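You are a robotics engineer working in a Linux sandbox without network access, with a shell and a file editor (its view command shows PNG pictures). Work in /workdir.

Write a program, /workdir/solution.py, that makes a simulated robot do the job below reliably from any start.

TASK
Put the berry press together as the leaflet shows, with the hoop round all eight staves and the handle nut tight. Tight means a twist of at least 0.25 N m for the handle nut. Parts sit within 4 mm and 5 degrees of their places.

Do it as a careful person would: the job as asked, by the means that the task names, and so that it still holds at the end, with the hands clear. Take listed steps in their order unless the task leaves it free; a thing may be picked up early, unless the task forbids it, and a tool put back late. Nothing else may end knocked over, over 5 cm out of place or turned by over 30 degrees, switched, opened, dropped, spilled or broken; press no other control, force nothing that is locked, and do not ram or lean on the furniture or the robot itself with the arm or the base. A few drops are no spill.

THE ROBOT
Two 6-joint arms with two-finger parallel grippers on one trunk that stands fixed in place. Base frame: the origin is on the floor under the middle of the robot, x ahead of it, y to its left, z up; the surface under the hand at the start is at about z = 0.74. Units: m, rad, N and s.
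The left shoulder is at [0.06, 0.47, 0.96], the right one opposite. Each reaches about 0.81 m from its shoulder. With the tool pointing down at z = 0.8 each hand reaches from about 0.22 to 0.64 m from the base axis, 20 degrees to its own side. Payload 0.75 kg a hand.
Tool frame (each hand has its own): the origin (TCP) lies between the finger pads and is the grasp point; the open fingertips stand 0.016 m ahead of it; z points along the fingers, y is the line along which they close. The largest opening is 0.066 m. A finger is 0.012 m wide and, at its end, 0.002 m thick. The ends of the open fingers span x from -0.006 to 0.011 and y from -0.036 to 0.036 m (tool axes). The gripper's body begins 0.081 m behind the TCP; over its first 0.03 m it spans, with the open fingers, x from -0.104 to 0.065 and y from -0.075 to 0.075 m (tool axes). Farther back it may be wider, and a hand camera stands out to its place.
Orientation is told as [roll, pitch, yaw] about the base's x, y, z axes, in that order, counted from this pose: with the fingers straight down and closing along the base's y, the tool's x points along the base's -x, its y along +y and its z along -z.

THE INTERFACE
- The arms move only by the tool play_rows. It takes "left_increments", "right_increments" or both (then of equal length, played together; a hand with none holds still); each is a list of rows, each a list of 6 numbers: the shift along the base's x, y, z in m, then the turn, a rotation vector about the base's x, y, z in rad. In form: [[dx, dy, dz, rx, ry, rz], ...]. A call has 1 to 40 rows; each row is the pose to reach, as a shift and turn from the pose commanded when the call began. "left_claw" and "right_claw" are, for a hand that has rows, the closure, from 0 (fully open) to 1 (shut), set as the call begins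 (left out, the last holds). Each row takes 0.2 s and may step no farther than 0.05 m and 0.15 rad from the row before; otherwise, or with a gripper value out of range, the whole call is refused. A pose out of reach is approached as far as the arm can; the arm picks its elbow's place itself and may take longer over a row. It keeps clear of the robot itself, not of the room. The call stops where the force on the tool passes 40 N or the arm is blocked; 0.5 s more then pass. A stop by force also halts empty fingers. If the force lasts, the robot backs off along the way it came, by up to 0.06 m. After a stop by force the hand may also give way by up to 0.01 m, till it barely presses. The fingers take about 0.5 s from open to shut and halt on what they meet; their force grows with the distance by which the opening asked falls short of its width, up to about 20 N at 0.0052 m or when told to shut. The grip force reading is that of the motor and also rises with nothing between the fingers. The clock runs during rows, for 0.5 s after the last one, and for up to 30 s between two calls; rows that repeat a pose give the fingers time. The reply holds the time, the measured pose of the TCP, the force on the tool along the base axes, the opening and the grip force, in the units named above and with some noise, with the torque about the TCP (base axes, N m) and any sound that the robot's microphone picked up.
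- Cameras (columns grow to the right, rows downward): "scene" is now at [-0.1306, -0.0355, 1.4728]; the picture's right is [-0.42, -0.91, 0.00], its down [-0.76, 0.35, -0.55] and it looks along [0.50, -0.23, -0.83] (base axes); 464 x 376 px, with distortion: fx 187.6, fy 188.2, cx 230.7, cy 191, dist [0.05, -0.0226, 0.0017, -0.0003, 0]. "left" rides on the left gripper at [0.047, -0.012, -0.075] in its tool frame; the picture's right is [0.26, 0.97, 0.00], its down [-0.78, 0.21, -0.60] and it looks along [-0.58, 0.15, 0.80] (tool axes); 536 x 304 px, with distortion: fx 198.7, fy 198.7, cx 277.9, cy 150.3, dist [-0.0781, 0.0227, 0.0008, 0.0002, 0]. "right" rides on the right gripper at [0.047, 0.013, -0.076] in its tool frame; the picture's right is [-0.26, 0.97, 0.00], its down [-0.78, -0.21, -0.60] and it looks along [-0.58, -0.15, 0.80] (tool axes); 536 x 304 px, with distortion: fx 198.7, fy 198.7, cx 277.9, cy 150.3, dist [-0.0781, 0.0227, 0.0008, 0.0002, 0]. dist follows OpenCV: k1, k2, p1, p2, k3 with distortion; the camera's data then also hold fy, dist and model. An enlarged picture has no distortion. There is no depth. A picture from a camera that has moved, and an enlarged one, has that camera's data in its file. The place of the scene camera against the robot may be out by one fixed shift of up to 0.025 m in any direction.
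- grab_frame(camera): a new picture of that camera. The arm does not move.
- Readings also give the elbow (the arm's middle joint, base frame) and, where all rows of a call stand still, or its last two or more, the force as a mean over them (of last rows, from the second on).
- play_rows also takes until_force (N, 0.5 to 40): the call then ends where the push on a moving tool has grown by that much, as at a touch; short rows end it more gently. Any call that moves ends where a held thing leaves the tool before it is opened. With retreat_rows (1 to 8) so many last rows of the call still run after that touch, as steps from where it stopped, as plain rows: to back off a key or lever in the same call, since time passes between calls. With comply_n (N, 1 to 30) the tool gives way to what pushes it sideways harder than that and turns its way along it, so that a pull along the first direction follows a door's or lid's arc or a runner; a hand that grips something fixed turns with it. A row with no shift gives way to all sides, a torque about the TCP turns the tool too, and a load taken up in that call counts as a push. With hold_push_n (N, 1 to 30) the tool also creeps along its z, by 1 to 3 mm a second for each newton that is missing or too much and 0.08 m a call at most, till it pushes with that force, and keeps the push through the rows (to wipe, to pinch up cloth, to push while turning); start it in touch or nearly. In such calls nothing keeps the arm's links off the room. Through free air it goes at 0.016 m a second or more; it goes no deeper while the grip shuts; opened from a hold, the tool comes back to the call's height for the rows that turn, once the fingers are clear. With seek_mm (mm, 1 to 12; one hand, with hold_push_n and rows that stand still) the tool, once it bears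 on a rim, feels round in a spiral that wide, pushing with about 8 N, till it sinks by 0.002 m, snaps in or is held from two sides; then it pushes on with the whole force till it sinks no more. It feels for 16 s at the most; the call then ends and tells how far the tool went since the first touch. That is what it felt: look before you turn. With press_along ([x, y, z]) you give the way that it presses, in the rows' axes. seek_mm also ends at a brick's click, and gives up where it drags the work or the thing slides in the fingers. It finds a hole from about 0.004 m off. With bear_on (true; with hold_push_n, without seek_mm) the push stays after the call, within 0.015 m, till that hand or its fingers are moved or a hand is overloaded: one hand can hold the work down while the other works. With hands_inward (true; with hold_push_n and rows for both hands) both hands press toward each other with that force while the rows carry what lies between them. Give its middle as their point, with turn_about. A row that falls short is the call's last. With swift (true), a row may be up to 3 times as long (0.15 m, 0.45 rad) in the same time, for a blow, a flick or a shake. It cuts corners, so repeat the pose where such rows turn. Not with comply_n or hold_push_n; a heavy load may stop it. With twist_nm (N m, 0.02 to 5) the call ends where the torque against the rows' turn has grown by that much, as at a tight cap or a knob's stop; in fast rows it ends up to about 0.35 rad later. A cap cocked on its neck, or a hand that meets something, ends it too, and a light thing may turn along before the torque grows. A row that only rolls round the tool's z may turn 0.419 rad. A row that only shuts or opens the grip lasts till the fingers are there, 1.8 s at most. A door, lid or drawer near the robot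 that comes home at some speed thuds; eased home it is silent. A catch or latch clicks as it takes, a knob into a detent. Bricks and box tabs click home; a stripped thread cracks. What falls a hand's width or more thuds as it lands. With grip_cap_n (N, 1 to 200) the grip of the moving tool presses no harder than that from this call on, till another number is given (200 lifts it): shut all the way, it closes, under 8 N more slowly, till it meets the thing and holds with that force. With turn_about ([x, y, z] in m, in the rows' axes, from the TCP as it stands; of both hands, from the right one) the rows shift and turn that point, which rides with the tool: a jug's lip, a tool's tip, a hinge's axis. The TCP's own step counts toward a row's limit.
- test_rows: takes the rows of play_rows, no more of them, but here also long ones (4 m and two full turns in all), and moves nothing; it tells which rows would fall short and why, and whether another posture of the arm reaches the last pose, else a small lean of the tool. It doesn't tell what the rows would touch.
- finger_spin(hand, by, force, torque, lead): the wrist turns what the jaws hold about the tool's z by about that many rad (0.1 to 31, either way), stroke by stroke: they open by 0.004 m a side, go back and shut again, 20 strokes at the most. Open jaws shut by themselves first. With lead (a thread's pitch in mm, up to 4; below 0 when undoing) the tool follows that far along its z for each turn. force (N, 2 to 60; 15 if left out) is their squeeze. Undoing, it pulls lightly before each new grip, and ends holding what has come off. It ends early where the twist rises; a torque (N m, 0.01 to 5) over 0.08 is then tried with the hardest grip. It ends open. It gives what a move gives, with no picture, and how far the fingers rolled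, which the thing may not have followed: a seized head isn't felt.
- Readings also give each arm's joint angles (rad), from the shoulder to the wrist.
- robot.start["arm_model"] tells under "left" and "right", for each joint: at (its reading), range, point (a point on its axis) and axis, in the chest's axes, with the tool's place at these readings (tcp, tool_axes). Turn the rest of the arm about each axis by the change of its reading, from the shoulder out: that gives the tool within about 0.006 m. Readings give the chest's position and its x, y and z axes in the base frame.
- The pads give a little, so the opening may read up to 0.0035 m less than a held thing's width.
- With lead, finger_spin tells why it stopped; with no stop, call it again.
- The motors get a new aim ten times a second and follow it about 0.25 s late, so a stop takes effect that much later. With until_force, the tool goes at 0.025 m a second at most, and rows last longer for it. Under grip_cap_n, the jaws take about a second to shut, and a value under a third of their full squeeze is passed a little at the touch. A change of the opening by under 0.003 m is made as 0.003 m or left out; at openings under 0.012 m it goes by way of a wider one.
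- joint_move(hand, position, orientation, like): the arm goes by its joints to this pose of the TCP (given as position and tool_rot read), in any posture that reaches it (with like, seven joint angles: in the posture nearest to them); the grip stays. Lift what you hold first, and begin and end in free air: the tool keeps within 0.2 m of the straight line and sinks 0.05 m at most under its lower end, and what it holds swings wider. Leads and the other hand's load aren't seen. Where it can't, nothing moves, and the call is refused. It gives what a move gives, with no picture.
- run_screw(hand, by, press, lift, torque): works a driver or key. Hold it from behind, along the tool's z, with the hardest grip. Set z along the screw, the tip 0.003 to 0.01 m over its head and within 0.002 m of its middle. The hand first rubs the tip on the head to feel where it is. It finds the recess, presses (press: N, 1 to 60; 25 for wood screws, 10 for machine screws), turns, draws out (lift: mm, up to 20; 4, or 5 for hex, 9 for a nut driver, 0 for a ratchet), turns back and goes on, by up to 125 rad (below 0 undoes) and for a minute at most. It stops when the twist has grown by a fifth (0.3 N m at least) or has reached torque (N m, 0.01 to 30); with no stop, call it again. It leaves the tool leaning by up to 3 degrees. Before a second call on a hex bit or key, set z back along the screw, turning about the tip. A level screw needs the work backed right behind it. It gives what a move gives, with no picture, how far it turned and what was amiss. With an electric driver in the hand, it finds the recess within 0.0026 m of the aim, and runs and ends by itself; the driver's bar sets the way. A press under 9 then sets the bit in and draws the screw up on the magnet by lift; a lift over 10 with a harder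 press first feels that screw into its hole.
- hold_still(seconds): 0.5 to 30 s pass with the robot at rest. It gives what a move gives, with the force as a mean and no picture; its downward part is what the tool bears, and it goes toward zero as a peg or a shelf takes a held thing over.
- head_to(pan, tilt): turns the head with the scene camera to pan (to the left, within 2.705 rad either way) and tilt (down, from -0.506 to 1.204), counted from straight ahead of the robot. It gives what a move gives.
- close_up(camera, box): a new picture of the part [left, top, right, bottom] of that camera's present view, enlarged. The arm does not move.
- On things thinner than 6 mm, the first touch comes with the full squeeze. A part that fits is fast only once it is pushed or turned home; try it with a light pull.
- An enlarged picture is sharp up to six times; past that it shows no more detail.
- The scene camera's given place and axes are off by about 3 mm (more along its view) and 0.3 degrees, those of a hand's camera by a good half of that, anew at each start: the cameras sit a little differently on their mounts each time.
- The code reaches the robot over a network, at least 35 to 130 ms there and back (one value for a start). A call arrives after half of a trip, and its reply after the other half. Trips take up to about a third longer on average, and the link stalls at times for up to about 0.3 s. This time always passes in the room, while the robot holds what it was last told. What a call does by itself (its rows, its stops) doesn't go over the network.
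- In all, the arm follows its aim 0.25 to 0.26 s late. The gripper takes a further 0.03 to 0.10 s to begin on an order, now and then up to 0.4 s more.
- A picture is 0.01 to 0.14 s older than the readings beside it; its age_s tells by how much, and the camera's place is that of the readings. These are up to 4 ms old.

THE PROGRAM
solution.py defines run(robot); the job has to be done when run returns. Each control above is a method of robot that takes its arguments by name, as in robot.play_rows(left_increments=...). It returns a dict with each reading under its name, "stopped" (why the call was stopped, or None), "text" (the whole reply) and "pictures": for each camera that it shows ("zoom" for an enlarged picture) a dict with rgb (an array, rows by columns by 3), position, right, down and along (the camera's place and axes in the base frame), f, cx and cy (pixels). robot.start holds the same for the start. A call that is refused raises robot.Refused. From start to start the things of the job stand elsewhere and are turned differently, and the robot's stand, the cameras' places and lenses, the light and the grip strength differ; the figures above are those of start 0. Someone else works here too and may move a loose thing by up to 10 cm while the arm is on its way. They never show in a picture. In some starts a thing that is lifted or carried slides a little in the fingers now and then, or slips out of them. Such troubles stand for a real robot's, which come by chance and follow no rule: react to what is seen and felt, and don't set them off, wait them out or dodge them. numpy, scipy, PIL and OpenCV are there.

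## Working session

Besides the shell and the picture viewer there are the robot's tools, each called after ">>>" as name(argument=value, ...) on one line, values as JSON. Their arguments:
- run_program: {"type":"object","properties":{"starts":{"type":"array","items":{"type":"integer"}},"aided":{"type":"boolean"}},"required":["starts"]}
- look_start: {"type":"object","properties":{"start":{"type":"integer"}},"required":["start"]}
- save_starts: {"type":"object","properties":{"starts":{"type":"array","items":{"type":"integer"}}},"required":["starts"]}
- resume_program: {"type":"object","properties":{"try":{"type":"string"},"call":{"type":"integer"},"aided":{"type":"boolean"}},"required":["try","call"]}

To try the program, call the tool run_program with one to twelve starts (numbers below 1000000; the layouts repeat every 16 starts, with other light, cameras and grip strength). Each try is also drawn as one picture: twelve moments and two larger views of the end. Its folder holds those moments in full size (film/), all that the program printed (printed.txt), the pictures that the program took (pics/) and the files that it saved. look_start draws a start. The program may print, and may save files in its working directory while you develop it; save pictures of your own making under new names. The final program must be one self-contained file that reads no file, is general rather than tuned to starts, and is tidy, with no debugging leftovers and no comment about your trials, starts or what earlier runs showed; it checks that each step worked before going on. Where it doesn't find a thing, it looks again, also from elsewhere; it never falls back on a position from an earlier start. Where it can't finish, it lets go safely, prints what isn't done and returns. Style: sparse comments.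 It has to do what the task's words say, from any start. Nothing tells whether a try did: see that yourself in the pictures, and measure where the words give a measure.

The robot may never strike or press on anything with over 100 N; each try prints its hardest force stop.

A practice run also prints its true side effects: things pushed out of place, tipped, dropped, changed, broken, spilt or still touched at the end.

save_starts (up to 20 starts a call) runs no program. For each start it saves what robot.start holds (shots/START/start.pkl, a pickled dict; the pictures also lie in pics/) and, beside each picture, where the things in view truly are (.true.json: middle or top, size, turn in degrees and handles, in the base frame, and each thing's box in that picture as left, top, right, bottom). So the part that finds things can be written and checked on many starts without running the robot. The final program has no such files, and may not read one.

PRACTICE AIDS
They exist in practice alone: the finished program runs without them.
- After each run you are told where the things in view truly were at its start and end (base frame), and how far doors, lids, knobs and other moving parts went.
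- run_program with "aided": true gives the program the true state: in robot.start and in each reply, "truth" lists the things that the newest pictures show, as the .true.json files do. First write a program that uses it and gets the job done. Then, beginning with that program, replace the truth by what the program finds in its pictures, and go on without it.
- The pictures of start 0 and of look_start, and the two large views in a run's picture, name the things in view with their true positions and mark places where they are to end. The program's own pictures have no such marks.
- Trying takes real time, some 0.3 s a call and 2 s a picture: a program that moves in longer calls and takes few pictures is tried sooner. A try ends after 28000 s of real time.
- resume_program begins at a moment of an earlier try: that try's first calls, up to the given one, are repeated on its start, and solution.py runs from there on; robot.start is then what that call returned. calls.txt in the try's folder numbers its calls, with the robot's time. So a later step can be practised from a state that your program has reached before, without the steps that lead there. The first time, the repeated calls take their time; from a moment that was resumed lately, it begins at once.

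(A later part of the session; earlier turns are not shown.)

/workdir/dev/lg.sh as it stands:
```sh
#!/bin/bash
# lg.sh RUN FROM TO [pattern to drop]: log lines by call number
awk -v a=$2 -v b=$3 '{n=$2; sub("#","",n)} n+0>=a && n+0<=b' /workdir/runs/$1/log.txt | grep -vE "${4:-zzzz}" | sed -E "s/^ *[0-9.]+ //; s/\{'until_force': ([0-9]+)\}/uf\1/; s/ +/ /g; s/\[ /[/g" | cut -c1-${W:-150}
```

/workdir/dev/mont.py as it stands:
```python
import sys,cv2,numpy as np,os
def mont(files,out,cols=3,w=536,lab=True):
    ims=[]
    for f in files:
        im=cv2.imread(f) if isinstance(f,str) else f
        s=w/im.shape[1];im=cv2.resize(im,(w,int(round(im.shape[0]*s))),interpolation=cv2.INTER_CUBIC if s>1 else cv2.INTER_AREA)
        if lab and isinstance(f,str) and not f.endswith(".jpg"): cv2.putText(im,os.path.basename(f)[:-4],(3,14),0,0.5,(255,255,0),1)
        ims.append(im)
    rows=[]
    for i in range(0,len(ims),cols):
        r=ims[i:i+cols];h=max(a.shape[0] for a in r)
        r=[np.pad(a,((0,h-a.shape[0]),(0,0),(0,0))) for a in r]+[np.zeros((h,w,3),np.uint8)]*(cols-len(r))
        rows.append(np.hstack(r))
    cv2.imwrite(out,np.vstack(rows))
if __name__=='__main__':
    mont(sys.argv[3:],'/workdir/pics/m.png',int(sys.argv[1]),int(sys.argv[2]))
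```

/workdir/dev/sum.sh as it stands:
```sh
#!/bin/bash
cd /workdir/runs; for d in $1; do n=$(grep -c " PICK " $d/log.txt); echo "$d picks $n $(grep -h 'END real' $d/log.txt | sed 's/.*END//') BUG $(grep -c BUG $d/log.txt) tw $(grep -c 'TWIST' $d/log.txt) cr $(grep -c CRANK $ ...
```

>>> run_program(starts=[104,97,98,100,103,105,106,107], aided=false)

```text
start 104: the program ran to its end; ended at 1260 s after 1001 calls; force stops 1, the hardest at 43 N; side effects: none; picture: runs/044_start104/film.png
truly, at the start (base frame, m): screw sleeve middle [0.43, -0.005, 0.775], turned 3.0 degrees; oak pressing disc middle [0.341, -0.371, 0.754], turned -172.0 degrees; spacer block middle [0.286, 0.217, 0.749], turned 175.0 degrees; spacer block middle [0.622, 0.051, 0.749], turned -55.0 degrees; thrust head middle [0.508, -0.62, 0.748], turned -142.0 degrees; brass ring middle [0.302, -0.541, 0.744], turned -55.0 degrees; basket stave middle [0.285, 0.11, 0.79], turned 160.0 degrees; basket stave middle [0.631, -0.047, 0.79], turned 167.0 degrees; basket stave middle [0.46, 0.35, 0.79], turned -19.0 degrees; basket stave middle [0.371, 0.073, 0.79], turned -168.0 degrees; basket stave middle [0.369, 0.141, 0.79], turned -96.0 degrees; basket stave middle [0.698, 0.049, 0.79], turned 92.0 degrees; basket stave middle [0.37, 0.249, 0.79], turned -136.0 degrees; basket stave middle [0.414, 0.338, 0.79], turned 89.0 degrees; iron hoop middle [0.521, -0.384, 0.748], turned -122.0 degrees; handle nut middle [0.283, -0.045, 0.752], turned 97.0 degrees
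truly, at the end (base frame, m): screw sleeve middle [0.444, -0.15, 0.811], turned -9.0 degrees; oak pressing disc middle [0.445, -0.149, 0.86], turned 87.0 degrees; spacer block middle [0.445, -0.15, 0.883], turned 112.0 degrees; spacer block middle [0.445, -0.15, 0.901], turned -31.0 degrees; thrust head middle [0.445, -0.15, 0.918], turned 116.0 degrees; brass ring middle [0.445, -0.15, 0.93], turned 137.0 degrees; basket stave middle [0.486, -0.109, 0.826], turned -135.0 degrees; basket stave middle [0.503, -0.15, 0.826], turned -180.0 degrees; basket stave middle [0.445, -0.207, 0.826], turned 90.0 degrees; basket stave middle [0.445, -0.092, 0.826], turned 90.0 degrees; basket stave middle [0.387, -0.15, 0.826], turned 180.0 degrees; basket stave middle [0.404, -0.191, 0.826], turned 45.0 degrees; basket stave middle [0.405, -0.109, 0.826], turned 135.0 degrees; basket stave middle [0.486, -0.191, 0.826], turned -45.0 degrees; iron hoop middle [0.444, -0.151, 0.864], turned -87.0 degrees; handle nut middle [0.445, -0.15, 0.946], turned -49.0 degrees
The press is together and its handle nut is tight.

start 97: the program ran to its end; ended at 1386 s after 1102 calls; force stops 0; side effects: none; picture: runs/044_start97/film.png
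truly, at the start (base frame, m): screw sleeve middle [0.392, 0.027, 0.775], turned 28.0 degrees; oak pressing disc middle [0.3, -0.365, 0.754], turned 83.0 degrees; spacer block middle [0.355, 0.227, 0.749], turned 18.0 degrees; spacer block middle [0.483, 0.356, 0.749], turned 106.0 degrees; thrust head middle [0.274, -0.505, 0.748], turned -170.0 degrees; brass ring middle [0.362, -0.481, 0.744], turned -69.0 degrees; basket stave middle [0.317, 0.042, 0.79], turned 66.0 degrees; basket stave middle [0.254, -0.075, 0.79], turned 109.0 degrees; basket stave middle [0.602, -0.146, 0.79], turned -49.0 degrees; basket stave middle [0.309, -0.182, 0.79], turned -87.0 degrees; basket stave middle [0.468, -0.011, 0.79], turned -23.0 degrees; basket stave middle [0.515, -0.057, 0.79], turned 77.0 degrees; basket stave middle [0.314, -0.071, 0.79], turned -35.0 degrees; basket stave middle [0.656, -0.104, 0.79], turned -78.0 degrees; iron hoop middle [0.521, -0.504, 0.748], turned -106.0 degrees; handle nut middle [0.312, -0.25, 0.752], turned -142.0 degrees
truly, at the end (base frame, m): screw sleeve middle [0.445, -0.15, 0.811], turned -68.0 degrees; oak pressing disc middle [0.445, -0.15, 0.86], turned -111.0 degrees; spacer block middle [0.444, -0.15, 0.883], turned 81.0 degrees; spacer block middle [0.445, -0.15, 0.901], turned 56.0 degrees; thrust head middle [0.445, -0.15, 0.918], turned 12.0 degrees; brass ring middle [0.445, -0.15, 0.93], turned 104.0 degrees; basket stave middle [0.387, -0.15, 0.826], turned 0.0 degrees; basket stave middle [0.486, -0.109, 0.826], turned 45.0 degrees; basket stave middle [0.445, -0.092, 0.826], turned -90.0 degrees; basket stave middle [0.503, -0.15, 0.826], turned 0.0 degrees; basket stave middle [0.445, -0.207, 0.826], turned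 -90.0 degrees; basket stave middle [0.404, -0.109, 0.826], turned 135.0 degrees; basket stave middle [0.486, -0.191, 0.826], turned -45.0 degrees; basket stave middle [0.404, -0.191, 0.826], turned 45.0 degrees; iron hoop middle [0.445, -0.15, 0.864], turned 93.0 degrees; handle nut middle [0.445, -0.15, 0.946], turned -118.0 degrees
The press is together and its handle nut is tight.

start 98: the program ran to its end; ended at 1376 s after 1199 calls; force stops 0; side effects: none; picture: runs/044_start98/film.png
truly, at the start (base frame, m): screw sleeve middle [0.301, -0.112, 0.775], turned 132.0 degrees; oak pressing disc middle [0.311, -0.348, 0.754], turned 42.0 degrees; spacer block middle [0.553, -0.072, 0.749], turned 51.0 degrees; spacer block middle [0.288, 0.354, 0.749], turned 100.0 degrees; thrust head middle [0.556, -0.273, 0.748], turned -87.0 degrees; brass ring middle [0.272, -0.527, 0.744], turned -62.0 degrees; basket stave middle [0.388, 0.199, 0.79], turned 160.0 degrees; basket stave middle [0.313, 0.012, 0.79], turned -156.0 degrees; basket stave middle [0.42, -0.032, 0.79], turned -155.0 degrees; basket stave middle [0.626, 0.082, 0.79], turned -69.0 degrees; basket stave middle [0.383, 0.039, 0.79], turned -19.0 degrees; basket stave middle [0.29, 0.211, 0.79], turned 109.0 degrees; basket stave middle [0.559, 0.304, 0.79], turned -107.0 degrees; basket stave middle [0.372, 0.114, 0.79], turned 160.0 degrees; iron hoop middle [0.542, -0.448, 0.748], turned -90.0 degrees; handle nut middle [0.295, 0.092, 0.752], turned 165.0 degrees
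truly, at the end (base frame, m): screw sleeve middle [0.445, -0.149, 0.811], turned 29.0 degrees; oak pressing disc middle [0.311, -0.348, 0.754], turned 42.0 degrees; spacer block middle [0.265, -0.048, 0.749], turned 111.0 degrees; spacer block middle [0.288, 0.354, 0.749], turned 100.0 degrees; thrust head middle [0.556, -0.273, 0.748], turned -87.0 degrees; brass ring middle [0.272, -0.527, 0.744], turned -62.0 degrees; basket stave middle [0.39, -0.15, 0.826], turned 0.0 degrees; basket stave middle [0.484, -0.111, 0.826], turned 45.0 degrees; basket stave middle [0.484, -0.189, 0.826], turned 135.0 degrees; basket stave middle [0.406, -0.189, 0.826], turned 45.0 degrees; basket stave middle [0.5, -0.15, 0.826], turned 0.0 degrees; basket stave middle [0.445, -0.205, 0.826], turned -90.0 degrees; basket stave middle [0.407, -0.111, 0.826], turned -45.0 degrees; basket stave middle [0.445, -0.095, 0.826], turned 90.0 degrees; iron hoop middle [0.446, -0.15, 0.818], turned 90.0 degrees; handle nut middle [0.295, 0.092, 0.752], turned 165.0 degrees
Not done: 1 x hoop not fitted; 1 x pressing disc not fitted; 1 x spacer not fitted; 1 x spacer not fitted; 1 x thrust head not fitted; 1 x brass ring not fitted; 1 x handle nut not fitted; the handle nut is not tight. Last setback: no hoop is to be seen.

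start 100: the program ran to its end; ended at 1241 s after 1025 calls; force stops 0; side effects: none; picture: runs/044_start100/film.png
truly, at the start (base frame, m): screw sleeve middle [0.308, -0.033, 0.775], turned -161.0 degrees; oak pressing disc middle [0.613, -0.11, 0.754], turned -125.0 degrees; spacer block middle [0.419, 0.303, 0.749], turned 57.0 degrees; spacer block middle [0.424, 0.178, 0.749], turned 53.0 degrees; thrust head middle [0.329, -0.327, 0.748], turned -45.0 degrees; brass ring middle [0.483, -0.397, 0.744], turned -78.0 degrees; basket stave middle [0.73, 0.265, 0.79], turned 5.0 degrees; basket stave middle [0.76, 0.168, 0.79], turned -85.0 degrees; basket stave middle [0.357, 0.153, 0.79], turned 153.0 degrees; basket stave middle [0.663, 0.229, 0.79], turned -146.0 degrees; basket stave middle [0.406, 0.426, 0.79], turned 102.0 degrees; basket stave middle [0.67, 0.043, 0.79], turned 125.0 degrees; basket stave middle [0.347, 0.279, 0.79], turned -88.0 degrees; basket stave middle [0.597, 0.486, 0.746], turned -140.0 degrees; iron hoop middle [0.608, -0.339, 0.748], turned 89.0 degrees; handle nut middle [0.485, -0.171, 0.752], turned 125.0 degrees
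truly, at the end (base frame, m): screw sleeve middle [0.495, 0.001, 0.811], turned 177.0 degrees; oak pressing disc middle [0.496, 0.0, 0.86], turned -143.0 degrees; spacer block middle [0.495, 0.0, 0.901], turned -40.0 degrees; spacer block middle [0.495, 0.001, 0.883], turned 7.0 degrees; thrust head middle [0.496, 0.0, 0.918], turned -142.0 degrees; brass ring middle [0.494, 0.0, 0.93], turned -149.0 degrees; basket stave middle [0.438, 0.0, 0.826], turned 0.0 degrees; basket stave middle [0.454, -0.041, 0.826], turned -135.0 degrees; basket stave middle [0.535, -0.041, 0.826], turned 135.0 degrees; basket stave middle [0.553, 0.0, 0.826], turned -180.0 degrees; basket stave middle [0.536, 0.041, 0.826], turned -135.0 degrees; basket stave middle [0.454, 0.041, 0.826], turned 135.0 degrees; basket stave middle [0.495, 0.058, 0.826], turned 90.0 degrees; basket stave middle [0.495, -0.057, 0.826], turned 90.0 degrees; iron hoop middle [0.494, 0.0, 0.864], turned 93.0 degrees; handle nut middle [0.495, 0.0, 0.946], turned -4.0 degrees
The press is together and its handle nut is tight.

start 103: the program ran to its end; ended at 1100 s after 855 calls; force stops 0; side effects: none; picture: runs/044_start103/film.png
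truly, at the start (base frame, m): screw sleeve middle [0.295, 0.046, 0.775], turned -158.0 degrees; oak pressing disc middle [0.373, -0.412, 0.754], turned 80.0 degrees; spacer block middle [0.299, -0.108, 0.749], turned 102.0 degrees; spacer block middle [0.284, 0.226, 0.749], turned 148.0 degrees; thrust head middle [0.354, -0.534, 0.748], turned -87.0 degrees; brass ring middle [0.308, -0.598, 0.744], turned -97.0 degrees; basket stave middle [0.615, -0.086, 0.79], turned -80.0 degrees; basket stave middle [0.329, -0.046, 0.79], turned -68.0 degrees; basket stave middle [0.417, -0.072, 0.79], turned 86.0 degrees; basket stave middle [0.6, 0.195, 0.79], turned -25.0 degrees; basket stave middle [0.298, 0.116, 0.79], turned 134.0 degrees; basket stave middle [0.6, -0.185, 0.79], turned -131.0 degrees; basket stave middle [0.615, -0.271, 0.79], turned 38.0 degrees; basket stave middle [0.482, -0.341, 0.79], turned 173.0 degrees; iron hoop middle [0.532, -0.487, 0.748], turned -97.0 degrees; handle nut middle [0.328, -0.262, 0.752], turned 93.0 degrees
truly, at the end (base frame, m): screw sleeve middle [0.446, -0.2, 0.811], turned 165.0 degrees; oak pressing disc middle [0.446, -0.2, 0.86], turned -41.0 degrees; spacer block middle [0.446, -0.199, 0.883], turned 77.0 degrees; spacer block middle [0.445, -0.2, 0.901], turned 150.0 degrees; thrust head middle [0.445, -0.2, 0.918], turned -81.0 degrees; brass ring middle [0.445, -0.2, 0.93], turned 104.0 degrees; basket stave middle [0.404, -0.241, 0.826], turned 45.0 degrees; basket stave middle [0.445, -0.143, 0.826], turned 90.0 degrees; basket stave middle [0.503, -0.2, 0.826], turned -180.0 degrees; basket stave middle [0.404, -0.16, 0.826], turned 135.0 degrees; basket stave middle [0.485, -0.16, 0.826], turned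 45.0 degrees; basket stave middle [0.445, -0.257, 0.826], turned -90.0 degrees; basket stave middle [0.387, -0.2, 0.826], turned 0.0 degrees; basket stave middle [0.486, -0.241, 0.826], turned 135.0 degrees; iron hoop middle [0.446, -0.2, 0.864], turned 93.0 degrees; handle nut middle [0.445, -0.2, 0.946], turned -49.0 degrees
The press is together and its handle nut is tight.

start 105: the program ran to its end; ended at 1265 s after 961 calls; force stops 0; side effects: none; picture: runs/044_start105/film.png
truly, at the start (base frame, m): screw sleeve middle [0.41, 0.025, 0.775], turned 24.0 degrees; oak pressing disc middle [0.558, -0.625, 0.754], turned -10.0 degrees; spacer block middle [0.66, -0.189, 0.749], turned -165.0 degrees; spacer block middle [0.32, 0.044, 0.749], turned -156.0 degrees; thrust head middle [0.344, -0.464, 0.748], turned 18.0 degrees; brass ring middle [0.361, -0.617, 0.744], turned -62.0 degrees; basket stave middle [0.599, -0.131, 0.79], turned 169.0 degrees; basket stave middle [0.305, -0.186, 0.79], turned 152.0 degrees; basket stave middle [0.702, 0.22, 0.79], turned -3.0 degrees; basket stave middle [0.385, -0.089, 0.79], turned -128.0 degrees; basket stave middle [0.654, -0.051, 0.79], turned 172.0 degrees; basket stave middle [0.65, 0.056, 0.79], turned -78.0 degrees; basket stave middle [0.33, -0.255, 0.79], turned 87.0 degrees; basket stave middle [0.434, 0.1, 0.79], turned 165.0 degrees; iron hoop middle [0.539, -0.411, 0.748], turned 23.0 degrees; handle nut middle [0.471, -0.059, 0.752], turned -14.0 degrees
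truly, at the end (base frame, m): screw sleeve middle [0.495, -0.199, 0.811], turned 13.0 degrees; oak pressing disc middle [0.496, -0.2, 0.86], turned -28.0 degrees; spacer block middle [0.494, -0.2, 0.901], turned 152.0 degrees; spacer block middle [0.496, -0.2, 0.883], turned 164.0 degrees; thrust head middle [0.495, -0.2, 0.918], turned -173.0 degrees; brass ring middle [0.496, -0.2, 0.93], turned -158.0 degrees; basket stave middle [0.553, -0.2, 0.826], turned -180.0 degrees; basket stave middle [0.536, -0.241, 0.826], turned -45.0 degrees; basket stave middle [0.495, -0.257, 0.826], turned -90.0 degrees; basket stave middle [0.495, -0.142, 0.826], turned -90.0 degrees; basket stave middle [0.454, -0.159, 0.826], turned 135.0 degrees; basket stave middle [0.454, -0.241, 0.826], turned 45.0 degrees; basket stave middle [0.536, -0.159, 0.826], turned -135.0 degrees; basket stave middle [0.437, -0.2, 0.826], turned 180.0 degrees; iron hoop middle [0.495, -0.2, 0.864], turned 93.0 degrees; handle nut middle [0.495, -0.2, 0.946], turned -49.0 degrees
The press is together and its handle nut is tight.

start 106: the program ran to its end; ended at 1299 s after 968 calls; force stops 0; side effects: none; picture: runs/044_start106/film.png
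truly, at the start (base frame, m): screw sleeve middle [0.288, 0.075, 0.775], turned 45.0 degrees; oak pressing disc middle [0.301, -0.381, 0.754], turned -93.0 degrees; spacer block middle [0.623, 0.079, 0.749], turned 100.0 degrees; spacer block middle [0.293, 0.182, 0.749], turned -69.0 degrees; thrust head middle [0.329, -0.739, 0.748], turned -21.0 degrees; brass ring middle [0.454, -0.56, 0.744], turned -119.0 degrees; basket stave middle [0.3, 0.012, 0.79], turned -119.0 degrees; basket stave middle [0.386, 0.188, 0.79], turned 171.0 degrees; basket stave middle [0.613, 0.149, 0.758], turned 64.0 degrees; basket stave middle [0.553, -0.117, 0.79], turned -10.0 degrees; basket stave middle [0.349, 0.27, 0.79], turned 9.0 degrees; basket stave middle [0.424, 0.276, 0.79], turned -169.0 degrees; basket stave middle [0.303, -0.2, 0.79], turned -109.0 degrees; basket stave middle [0.577, -0.061, 0.79], turned 87.0 degrees; iron hoop middle [0.556, -0.407, 0.748], turned -90.0 degrees; handle nut middle [0.398, -0.036, 0.752], turned -24.0 degrees
truly, at the end (base frame, m): screw sleeve middle [0.446, -0.2, 0.811], turned -69.0 degrees; oak pressing disc middle [0.445, -0.199, 0.86], turned 3.0 degrees; spacer block middle [0.446, -0.2, 0.901], turned 24.0 degrees; spacer block middle [0.446, -0.199, 0.883], turned -76.0 degrees; thrust head middle [0.445, -0.2, 0.918], turned 27.0 degrees; brass ring middle [0.445, -0.199, 0.93], turned -135.0 degrees; basket stave middle [0.486, -0.241, 0.826], turned 136.0 degrees; basket stave middle [0.404, -0.24, 0.826], turned 45.0 degrees; basket stave middle [0.445, -0.257, 0.826], turned 90.0 degrees; basket stave middle [0.486, -0.159, 0.826], turned -135.0 degrees; basket stave middle [0.404, -0.159, 0.826], turned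 135.0 degrees; basket stave middle [0.387, -0.2, 0.826], turned -180.0 degrees; basket stave middle [0.503, -0.2, 0.826], turned 0.0 degrees; basket stave middle [0.445, -0.142, 0.826], turned 90.0 degrees; iron hoop middle [0.445, -0.2, 0.864], turned 93.0 degrees; handle nut middle [0.445, -0.2, 0.946], turned -12.0 degrees
The press is together and its handle nut is tight.

start 107: the program ran to its end; ended at 1096 s after 1008 calls; force stops 0; side effects: none; picture: runs/044_start107/film.png
truly, at the start (base frame, m): screw sleeve middle [0.328, 0.208, 0.775], turned -26.0 degrees; oak pressing disc middle [0.381, -0.208, 0.754], turned -106.0 degrees; spacer block middle [0.36, 0.061, 0.749], turned 66.0 degrees; spacer block middle [0.684, 0.308, 0.749], turned -169.0 degrees; thrust head middle [0.357, -0.342, 0.748], turned 57.0 degrees; brass ring middle [0.52, -0.507, 0.744], turned -97.0 degrees; basket stave middle [0.397, 0.196, 0.79], turned 27.0 degrees; basket stave middle [0.425, 0.261, 0.79], turned 155.0 degrees; basket stave middle [0.521, 0.458, 0.746], turned -163.0 degrees; basket stave middle [0.318, -0.074, 0.79], turned -173.0 degrees; basket stave middle [0.497, 0.09, 0.79], turned -106.0 degrees; basket stave middle [0.454, 0.423, 0.746], turned -126.0 degrees; basket stave middle [0.339, -0.004, 0.79], turned -114.0 degrees; basket stave middle [0.429, 0.415, 0.79], turned -162.0 degrees; iron hoop middle [0.569, -0.355, 0.748], turned -162.0 degrees; handle nut middle [0.602, -0.133, 0.752], turned 29.0 degrees
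truly, at the end (base frame, m): screw sleeve middle [0.495, -0.049, 0.811], turned -108.0 degrees; oak pressing disc middle [0.496, -0.05, 0.86], turned -167.0 degrees; spacer block middle [0.495, -0.049, 0.883], turned 77.0 degrees; spacer block middle [0.495, -0.049, 0.901], turned -154.0 degrees; thrust head middle [0.495, -0.05, 0.918], turned -28.0 degrees; brass ring middle [0.495, -0.05, 0.93], turned -84.0 degrees; basket stave middle [0.454, -0.09, 0.826], turned 45.0 degrees; basket stave middle [0.536, -0.008, 0.826], turned 45.0 degrees; basket stave middle [0.454, -0.009, 0.826], turned -45.0 degrees; basket stave middle [0.553, -0.05, 0.826], turned -180.0 degrees; basket stave middle [0.495, 0.008, 0.826], turned -90.0 degrees; basket stave middle [0.495, -0.107, 0.826], turned -90.0 degrees; basket stave middle [0.536, -0.091, 0.826], turned -45.0 degrees; basket stave middle [0.437, -0.05, 0.826], turned 0.0 degrees; iron hoop middle [0.495, -0.05, 0.864], turned -87.0 degrees; handle nut middle [0.602, -0.133, 0.752], turned 29.0 degrees
Not done: 1 x handle nut not fitted; the handle nut is not tight. Last setback: no handle nut is within reach.
```

```bash
cd /workdir
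grep -n -E "PICK|TROUBLE" runs/044_start98/log.txt | cut -c1-150 | head -30; echo; grep -n -E "PICK|TROUBLE|found handle" runs/044_start107/log.txt | cut -c1-150 | tail -32
```

```text
72: 155.1 #85 PICK sleeve right at [ 316.  -122.8  775. ] rest 0 w 34 tilt 35 skew 0 cost 1.1 to [ 460.5 -160.1  775.5] None real 275
107: 204.4 #120 PICK spacer right at [567.6 -81.9 749. ] rest 0 w 54 tilt 18 skew 0 cost -1.0 to [280. -60. 740.] 0 real 366
113: 217.9 #126 TROUBLE there is no room for the fingers at the spacer
119: 227.3 #145 PICK spacer right at [568.1 -81.6 749. ] rest 0 w 54 tilt 14 skew 0 cost -1.0 to [280. -60. 740.] 0 real 414
148: 274.0 #175 PICK stave right at [328.3   1.2 790. ] rest 0 w 6 tilt 35 skew 0 cost 2.0 to [ 501.2 -118.8  775.5] None real 490
193: 322.3 #217 PICK stave right at [386.5 104.6 790. ] rest 0 w 6 tilt 35 skew 0 cost 0.7 to [ 460.1 -102.1  775.5] None real 582
233: 363.6 #255 PICK stave right at [397.5  29.  790. ] rest 0 w 6 tilt 24 skew 0 cost 0.8 to [ 518.5 -159.8  775.5] None real 662
276: 407.7 #297 PICK stave right at [435.6 -42.4 790. ] rest 0 w 6 tilt 14 skew 0 cost 3.9 to [ 501.7 -200.9  775.5] None real 743
319: 458.8 #340 PICK stave left at [401.5 188.7 790. ] rest 0 w 6 tilt 46 skew 0 cost 2.5 to [ 402.5 -160.4  775.5] None real 832
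372: 519.0 #393 PICK stave left at [573.5 295.1 790. ] rest 0 w 33 tilt 46 skew 0 cost 4.8 to [ 419.2 -119.3  775.5] None real 947
405: 560.0 #427 PICK stave left at [304.  200.6 790. ] rest 0 w 6 tilt 0 skew 0 cost 4.4 to [340.   0. 740.] 0 real 1022
435: 594.2 #456 PICK stave right at [342.1  -4.1 790. ] rest 0 w 6 tilt 24 skew 0 cost 0.4 to [ 460.8 -218.1  775.5] None real 1082
476: 644.8 #495 PICK stave left at [642.1  73.3 790. ] rest 0 w 33 tilt 46 skew 0 cost 7.6 to [340.   0. 740.] 0 real 1173
504: 684.8 #524 PICK stave right at [340.8   0.6 790. ] rest 0 w 6 tilt 14 skew 0 cost 1.4 to [ 419.7 -201.3  775.5] None real 1235
546: 733.2 #563 PICK hoop right at [ 559.1 -457.9  748. ] rest 0 w 34 tilt 14 skew 0 cost 2.0 to [ 460.5 -160.1  855.5] None real 1319
564: 768.7 #581 TROUBLE the right arm was stopped on its way: stopped in row 16 (right hand): the held thing left the tool; the commanded pose is now 
571: 776.4 #600 PICK hoop right at [ 521.6 -386.1  748. ] rest 0 w 34 tilt 28 skew 0 cost 0.5 to [ 460.5 -160.1  855.5] None real 1411
764: 949.5 #796 TROUBLE the hoop did not stay in its seat
780: 997.1 #843 TROUBLE no hoop is to be seen
799:1050.3 #893 TROUBLE no hoop is to be seen
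817:1103.7 #943 TROUBLE no hoop is to be seen
835:1155.2 #993 TROUBLE no hoop is to be seen
853:1208.4 #1043 TROUBLE no hoop is to be seen
871:1261.4 #1093 TROUBLE no hoop is to be seen
889:1315.5 #1143 TROUBLE no hoop is to be seen
907:1368.9 #1193 TROUBLE no hoop is to be seen

18:   7.3 #17   found handle nut [ 580.3 -134.   752. ] rest 0 score 0.96
72: 145.5 #84 PICK sleeve left at [307. 207. 775.] rest 0 w 34 tilt 46 skew 0 cost 2.4 to [473.7 -51.2 775.5] None real 233
123: 203.3 #134 PICK stave right at [298.2 -75.1 790. ] rest 0 w 6 tilt 46 skew 0 cost 1.6 to [531.7 -51.4 775.5] None real 334
192: 273.3 #202 PICK stave left at [405.4 260.7 790. ] rest 0 w 6 tilt 35 skew 0 cost 1.1 to [514.9 -10.3 775.5] None real 460
235: 321.1 #245 PICK stave right at [317.5  -3.8 790. ] rest 0 w 6 tilt 35 skew 0 cost 0.9 to [514.5 -92.3 775.5] None real 544
279: 368.6 #288 PICK stave left at [477.1  89.4 790. ] rest 0 w 6 tilt 35 skew 0 cost 1.0 to [473.9   6.8 775.5] None real 625
313: 409.1 #322 PICK stave left at [410.3 415.6 790. ] rest 0 w 6 tilt 35 skew 0 cost 0.8 to [415.7 -50.9 775.5] None real 694
367: 463.0 #374 PICK stave left at [374.2 193.6 790. ] rest 0 w 6 tilt 35 skew 0 cost 4.5 to [432.5 -92.  775.5] None real 785
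429: 526.8 #436 PICK stave left at [499.5 456.2 746. ] rest 1 w 33 tilt 16 skew 0 cost 7.8 to [432.8 -10.  775.5] None real 903
480: 584.0 #486 PICK stave left at [434.8 423.4 746. ] rest 1 w 33 tilt 44 skew 0 cost 7.3 to [300. -20. 740.] 0 real 1003
510: 631.8 #516 PICK stave right at [299.9 -20.6 790. ] rest 0 w 6 tilt 14 skew 0 cost 1.4 to [ 473.5 -109.2  775.5] None real 1078
555: 686.5 #560 PICK hoop right at [ 547.9 -356.2  748. ] rest 0 w 34 tilt 14 skew 0 cost 0.4 to [473.7 -51.2 855.5] None real 1169
640: 769.7 #647 PICK pressing disc right at [ 359.8 -209.3  754. ] rest 0 w 44 tilt 30 skew 0 cost 0.9 to [473.7 -51.2 845.5] None real 1337
689: 822.1 #696 PICK spacer right at [338.3  59.2 749. ] rest 0 w 54 tilt 24 skew 0 cost 1.8 to [473.7 -51.2 873.5] None real 1442
728: 864.9 #736 PICK spacer left at [663.7 306.6 749. ] rest 0 w 54 tilt 40 skew 0 cost 2.8 to [473.7 -51.2 891.5] None real 1526
776: 920.0 #784 PICK thrust head right at [ 335.9 -343.6  748. ] rest 0 w 56 tilt 30 skew 0 cost 3.7 to [473.7 -51.2 909.5] None real 1625
826: 972.8 #832 PICK brass ring right at [ 498.8 -507.7  744. ] rest 0 w 32 tilt 30 skew 0 cost 4.6 to [473.7 -51.2 925.5] None real 1731
870:1017.9 #876 TROUBLE no handle nut is within reach
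875:1028.5 #893 TROUBLE no handle nut is within reach
877:1036.3 #907 TROUBLE no handle nut is within reach
879:1043.8 #921 TROUBLE no handle nut is within reach
881:1050.5 #935 TROUBLE no handle nut is within reach
883:1057.8 #949 TROUBLE no handle nut is within reach
885:1065.1 #963 TROUBLE no handle nut is within reach
887:1072.4 #977 TROUBLE no handle nut is within reach
889:1080.5 #991 TROUBLE no handle nut is within reach
891:1088.3 #1005 TROUBLE no handle nut is within reach
```

```bash
cd /workdir; dev/sum.sh '044*' | cut -c1-260
```

```text
044_start100 picks 19  real 2404 BUG 0 tw 1 cr 1: [the thrust head is not where it was x1 @832] 
    HOOP  [] []
 M 0.96  M 0.27  M 0.12 
044_start103 picks 18  real 2148 BUG 0 tw 1 cr 1: 
    HOOP  [] []
 M 0.88  M -0.07  M -0.08 
044_start104 picks 21  real 2250 BUG 0 tw 1 cr 1: [the spacer is not where it was x1 @694] 
    HOOP  [] []
 M 1.04  M -0.09  M 0.10 
044_start105 picks 22  real 2379 BUG 0 tw 1 cr 1: [there is no room for the fingers at the stave x1 @123] 
    HOOP  [] []
 M 0.91  M -0.08  M -0.02 
044_start106 picks 19  real 2341 BUG 0 tw 1 cr 1: 
    HOOP  [] []
 M 0.88  M -0.02  M 0.11 
044_start107 picks 16  real 2096 BUG 0 tw 0 cr 0: [no handle nut is within reach x10 @876] 
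    HOOP  [] []

044_start97 picks 20  real 2628 BUG 0 tw 1 cr 1: [the stave keeps turning in the fingers x1 @401] [the spacer is not where it was x1 @834] [the spacer does not go in x1 @765] 
    HOOP  [] []
 M 0.91  M -0.07  M -0.01 
044_start98 picks 15  real 2670 BUG 0 tw 0 cr 0: [ in row 16 (right hand): the held thing left the tool; the commanded po x1 @581] [the hoop did not stay in its seat x1 @796] [no hoop is to be seen x8 @843] [there is no room for the fingers at the spacer x1 @1
```

```bash
cd /workdir; W=135 dev/lg.sh 044_start98 615 660 | sed 's/ play r//; s/ q [0-9.]* [0-9.]*//' | cut -c1-110; echo ...; W=135 dev/lg.sh 044_start98 660 797 | grep -v "^#[0-9]* play"; W=135 dev/lg.sh 044_start98 772 797 | sed 's/ play r//' | cut -c1-120
```

```text
#615 load sup 0.86 seen 160 [-0.2 -0.6 -0.2] [0.2 -0.4 -0. ] 
#616 24 mFalse err [4.6 -2.7 -5.1] [-4. 1.9 -0.5] F [-1.2 -1.5 -1.3] gap 33.8 
#618 press sup 0.86 seen 363 [1.6 -0.9 -1.1] [0.1 -0.1 0.1]
#619 press(scene) sup 0.73 seen 1211 [0.4 -0. -0.3] [0.1 -0. -0.1]
#620 load sup 0.85 seen 280 [0.2 -0.3 0.3] [0.1 -0.2 0.3] 
#621 8 err [-0.3 -3.1 -3.8] [-0.4 0.1 -0. ] F [3.6 4. -1.1] gap 33.8 
#623 press sup 0.91 seen 354 [0.8 -0.6 -0.2] [0. 0. 0.3]
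#624 press(scene) sup 0.71 seen 720 [0.3 -0. -0.2] [-0.1 -0. 0. ]
#625 load sup 0.81 seen 302 [0. 0.1 0.1] [-0.1 0.4 -0.1] 
#626 1 err [-1. -0.9 2.7] [0.1 -0.3 -0.4] F [-7.9 -9.7 -2.6] gap 33.8 
#627 1 err [-0.4 1.6 -0.1] [0.3 -0.2 -0. ] F [-9.4 -10.5 -4. ] gap 33.8 
#628 1 err [1.5 0.1 -0.2] [0.2 0.1 -0.2] F [-5.4 -5.1 -3.4] gap 33.8 
#629 1 err [-0.8 0. -2. ] [-0.2 0.3 0.3] F [5.4 6.8 -2.6] gap 33.8 
#630 2 err [-1.5 0.1 -0.6] [0.1 -0.1 0.5] F [1.7 2.4 0.7] gap 33.8 
#631 1 err [0.1 -1.6 0.2] [-0.6 0.1 -0. ] F [-7.4 -11.6 -3.4] gap 33.8 
#632 1 err [0.3 -1. 0.3] [-0.2 0. -0.2] F [-0.9 -2.4 -0.1] gap 33.8 
#633 1 err [0.7 0.8 0.3] [0.2 -0.1 -0.1] F [1.7 1.7 0.6] gap 33.8 
#634 1 p err [0.3 0.8 3. ] [0.3 -0.2 0.2] F [1.3 0.1 2.6] gap 33.8 
#635 4 u7 p err [1.1 1.9 2.5] [0.3 -0.7 0.8] F [0.5 0.9 3.7] gap 33.5 
#635 feel left 2.5 [2.4 1.9 2.1]
#637 press sup 0.70 seen 326 [0.4 -0.2 -0.6] [0. 0.1 0.2]
#638 press(scene) sup 0.65 seen 617 [-0. 0.1 0. ] [-0.1 0. 0. ]
#639 load sup 0.83 seen 241 [3.1 0.3 4. ] [-0.5 1.3 0.6] 
#640 1 err [0.6 1.9 -3.3] [0.3 0.3 -0. ] F [9.6 12.5 -6.3] gap 33.5 
#641 1 err [0.2 0.3 -2.7] [0. 0.1 0.3] F [10. 10.5 -7.9] gap 33.5 
#642 1 err [-0.7 -2. -1.8] [-0.7 -0. -0.3] F [0.7 0.2 -9.8] gap 33.5 
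#643 1 err [-0.5 0.2 -0.5] [0.2 0. -0.2] F [1.2 1.6 -10.7] gap 33.5 
#644 1 err [2.1 0.2 2.8] [0.3 -0. 0.2] F [3.6 5.7 -5.6] gap 33.5 
#645 1 err [1.2 -1.1 2.4] [-0.2 -0.5 0.6] F [5.4 5.8 -1.2] gap 33.5 
#646 1 err [-0.1 -0.7 3.5] [-0.1 -0.5 -0.1] F [-6.2 -11. -2.6] gap 33.5 
#647 1 err [-0. 0.3 4. ] [0.2 -0.1 -0. ] F [-8.6 -9.7 1.9] gap 33.5 
#648 1 err [-0.1 0.4 -1.6] [0.2 0.1 -0.1] F [-8.4 -9.7 -2. ] gap 33.5 
#649 1 err [-0.2 0.5 -1.4] [0.2 0.2 -0.2] F [-2.9 -3.3 -3.1] gap 33.5 
#650 1 err [0.1 -0.2 -1.1] [-0. 0.1 -0.2] F [3.4 4. -7.1] gap 33.5 
#651 1 err [0.5 -0.3 1.7] [-0.1 0. 0. ] F [3.1 3.6 -2. ] gap 33.5 
#652 1 err [1. 0.1 2. ] [-0.3 -0.6 0.5] F [0.9 0. 3.4] gap 33.5 
#653 1 err [0.8 0.4 2.2] [0.1 -0.4 0.3] F [0.9 1.9 4.7] gap 33.5 
#654 1 err [-1.2 -0.3 -2.3] [0.2 0.7 -0.6] F [-4. -3.5 -2.3] gap 33.5 
#655 1 err [-0.5 0.2 -1.9] [0.2 0.5 -0.1] F [0.8 0.9 -5.3] gap 33.5 
#656 1 err [-0.3 1. -0.2] [0. -0.2 -0.2] F [4.7 4.5 -5.4] gap 33.5 
#657 1 err [0. 0. -1.7] [-0.1 -0.2 0.2] F [7.1 11.5 -4.1] gap 33.5 
#658 1 err [0.1 -0.2 1.2] [-0.1 -0.1 0.1] F [3.1 5.8 -3.1] gap 33.5 
#659 1 err [0.2 -0.4 2.3] [-0.1 -0.1 0.2] F [-5.6 -6.9 1.3] gap 33.5 
#660 1 err [0.3 -0.4 2.8] [-0.2 -0.1 0.2] F [-6.1 -6.5 4.2] gap 33.5 
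...
#794 press sup 0.31 seen 799 [0.5 0.1 -0.9] [0. -0. -0.1]
#794 SITS hoop False sup 0.06 seen 206 [0.1 0.4 -0.1] [0.9 1.3 -0.9]
#796 press(scene) sup 0.32 seen 1318 [0.3 -0.1 -0.6] [-0. 0. 0.1]
#796 SITS(scene) hoop False sup 0.09 seen 262 [-0.2 -0.1 -0.2] [0.9 0.8 0.1]
#796 TROUBLE the hoop did not stay in its seat
#796 FREE [(None, 48.9), (None, 39.5)]
#772 1 err [0. -0.2 -1.3] [-0.4 0. 0.4] q 1.45 0.89 F [7. 9. -3.5] gap 33.5 
#773 1 err [0.8 -1.2 1.6] [-0.3 -0.2 0. ] q 1.45 0.89 F [6.8 8.4 -0.8] gap 33.5 
#774 1 err [1. -0.5 2.6] [-0. -0.4 0.1] q 1.46 0.88 F [1.3 1.6 3. ] gap 33.5 
#775 1 err [1. -0.5 3.2] [-0. -0.4 -0. ] q 1.45 0.88 F [-0.9 -2.1 5.2] gap 33.5 
#776 1 err [1.2 1.2 3. ] [0.8 -0.2 0. ] q 1.46 0.86 F [2.5 3.1 7.1] gap 33.5 
#777 1 err [-0.2 0.3 -2.6] [0.6 0.3 -0.4] q 1.45 0.87 F [-3.1 -6.1 0.3] gap 33.5 
#778 1 err [-3.8 -0.6 -3. ] [-0.5 0.8 -0.4] q 1.45 0.90 F [-7.8 -10.8 -2.1] gap 33.8 
#779 1 err [-1.7 -0.1 -2.7] [-0.3 0.4 0.1] q 1.45 0.89 F [3.1 7.1 -4.6] gap 33.5 
#780 1 err [-0.1 -0.2 -2.1] [-0.2 0.1 -0. ] q 1.45 0.89 F [6. 9.5 -4.2] gap 33.5 
#781 1 err [0.3 -0.3 0.7] [-0.2 -0.1 0.1] q 1.45 0.88 F [4.2 7.3 -1.8] gap 33.5 
#782 1 err [1. 0.1 1.6] [-0. -0.4 0.2] q 1.45 0.88 F [2.3 4.4 0. ] gap 33.5 
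#783 1 err [0.4 -0.1 -2.3] [0.2 0.1 -0.2] q 1.45 0.88 F [-3.9 -2.9 -6.7] gap 33.5 
#784 1 err [-0.4 0.1 -2. ] [0. 0.5 0.1] q 1.45 0.89 F [0. -0.4 -7.6] gap 33.5 
#785 1 err [1.1 0.4 -0.4] [-0. -0.1 -0.1] q 1.44 0.89 F [6.7 6.9 -7.5] gap 33.5 
#786 1 err [-0.2 -0.8 -0.8] [-0.3 -0.1 -0.1] q 1.45 0.89 F [9.5 11.9 -4.6] gap 33.5 
#787 1 err [-0.3 0.1 1.9] [-0.2 -0.1 0.2] q 1.45 0.89 F [5.6 7.6 -0.9] gap 33.5 
#788 1 err [0.2 -0. 2.9] [-0. -0.1 0.2] q 1.45 0.88 F [1.6 3. 2.4] gap 33.5 
#789 1 err [0.7 0.4 3. ] [0.4 -0.1 0.1] q 1.45 0.87 F [0.2 1.7 4.9] gap 33.5 
#790 1 err [0.3 0.6 2.1] [0.2 -0.4 0. ] q 1.46 0.87 F [-3.4 -4.9 4.1] gap 33.5 
#791 3 err [-1.8 0.4 -1.9] [-0. 0.2 0. ] q 1.46 0.87 F [-6. -5.6 2.2] gap 39.5 
#792 6 err [0.4 -0.7 -5.6] [-0.5 0.6 -0.6] q 1.47 0.99 F [3.7 5.1 -3.6] gap 39.5 
#794 press sup 0.31 seen 799 [0.5 0.1 -0.9] [0. -0. -0.1]
#794 SITS hoop False sup 0.06 seen 206 [0.1 0.4 -0.1] [0.9 1.3 -0.9]
#795 16 mFalse err [2.3 4.9 18.2] [2. -1. -1.] q 1.57 1.92 F [7. 0. 5.9] gap 39.5 
#796 press(scene) sup 0.32 seen 1318 [0.3 -0.1 -0.6] [-0. 0. 0.1]
#796 SITS(scene) hoop False sup 0.09 seen 262 [-0.2 -0.1 -0.2] [0.9 0.8 0.1]
#796 TROUBLE the hoop did not stay in its seat
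#796 FREE [(None, 48.9), (None, 39.5)]
```

```bash
cd /workdir; python3 dev/mont.py 2 800 runs/044_start98/v0625_load.jpg runs/044_start98/v0625_loadscene.jpg runs/044_start98/v0639_load.jpg runs/044_start98/v0639_loadscene.jpg; for d in runs/044*; do awk '/PICK hoop/{s=1;n=0} s&&/load sup/{l=$0;n=0} s&&/ play /{n++; p=q; q=$0; if ($0 ~ /gap 39\./ && !d) {d=1; print FILENAME, n; print "   " l; print "   " p; s=0}}' $d/log.txt | cut -c1-130; done
```

```text
runs/044_start100/log.txt 28
    773.5 #633   load sup 0.84 seen 259 [ 0.2 -0.2  0.5] [ 0.3  0.  -0.1] 
    795.6 #660      play r 1  err [-0.1  0.2  0.6] [ 0.2 -0.   0.1] q 1.26 0.90 F [-1.4 -4.1 -4.7]  gap 33.7 
runs/044_start103/log.txt 11
    664.8 #542   load sup 0.85 seen 202 [-0.1  0.1 -0. ] [-0. -0.  0.] 
    673.4 #552      play r 1  err [0.3 0.  1.6] [-0.1 -0.3  0.2] q 1.44 1.04 F [-7.2 -7.1  4.1]  gap 33.8 
runs/044_start104/log.txt 40
    775.3 #610   load sup 0.80 seen 431 [-0.2 -0.2  0.3] [-0.2  0.2 -0.1] 
    806.0 #649      play r 1  err [-0.2 -0.2  0.9] [-0.  -0.2 -0.1] q 1.74 0.91 F [-2.1 -1.4  1.9]  gap 33.7 
runs/044_start105/log.txt 17
    860.8 #660   load sup 0.84 seen 431 [-0.1 -0.   0.2] [-0.2  0.1 -0.2] 
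    874.9 #676      play r 1  err [ 0.2 -0.   1. ] [ 0.2 -0.3 -0.2] q 1.67 0.89 F [-7.  -3.8 -0.1]  gap 33.7 
runs/044_start106/log.txt 25
    810.1 #604   load sup 0.86 seen 344 [-0.1  0.   0.7] [ 0.1 -0.  -0. ] 
    831.1 #628      play r 1  err [0.2 0.2 0.7] [ 0.1 -0.1 -0.2] q 1.66 1.07 F [4.5 1.8 1.9]  gap 33.6 
runs/044_start107/log.txt 44
    723.9 #598   load sup 0.83 seen 364 [-0.3  0.1  0.3] [-0.2  0.2 -0. ] 
    758.7 #641      play r 1  err [0.3 0.1 1.7] [ 0.  -0.3 -0.2] q 1.25 1.06 F [-5.1 -5.5  0. ]  gap 33.6 
runs/044_start97/log.txt 7
    706.6 #548   load sup 0.82 seen 424 [-0.4  0.   1. ] [-0.2 -0.  -0. ] 
    712.7 #554      play r 1  err [-0.2  0.4  1.2] [ 0.2 -0.   0.2] q 1.32 1.45 F [-0.5 -1.5  3.1]  gap 33.7 
runs/044_start98/log.txt 152
    819.7 #639   load sup 0.83 seen 241 [3.1 0.3 4. ] [-0.5  1.3  0.6] 
    940.7 #790      play r 1  err [0.3 0.6 2.1] [ 0.2 -0.4  0. ] q 1.46 0.87 F [-3.4 -4.9  4.1]  gap 33.5 
```

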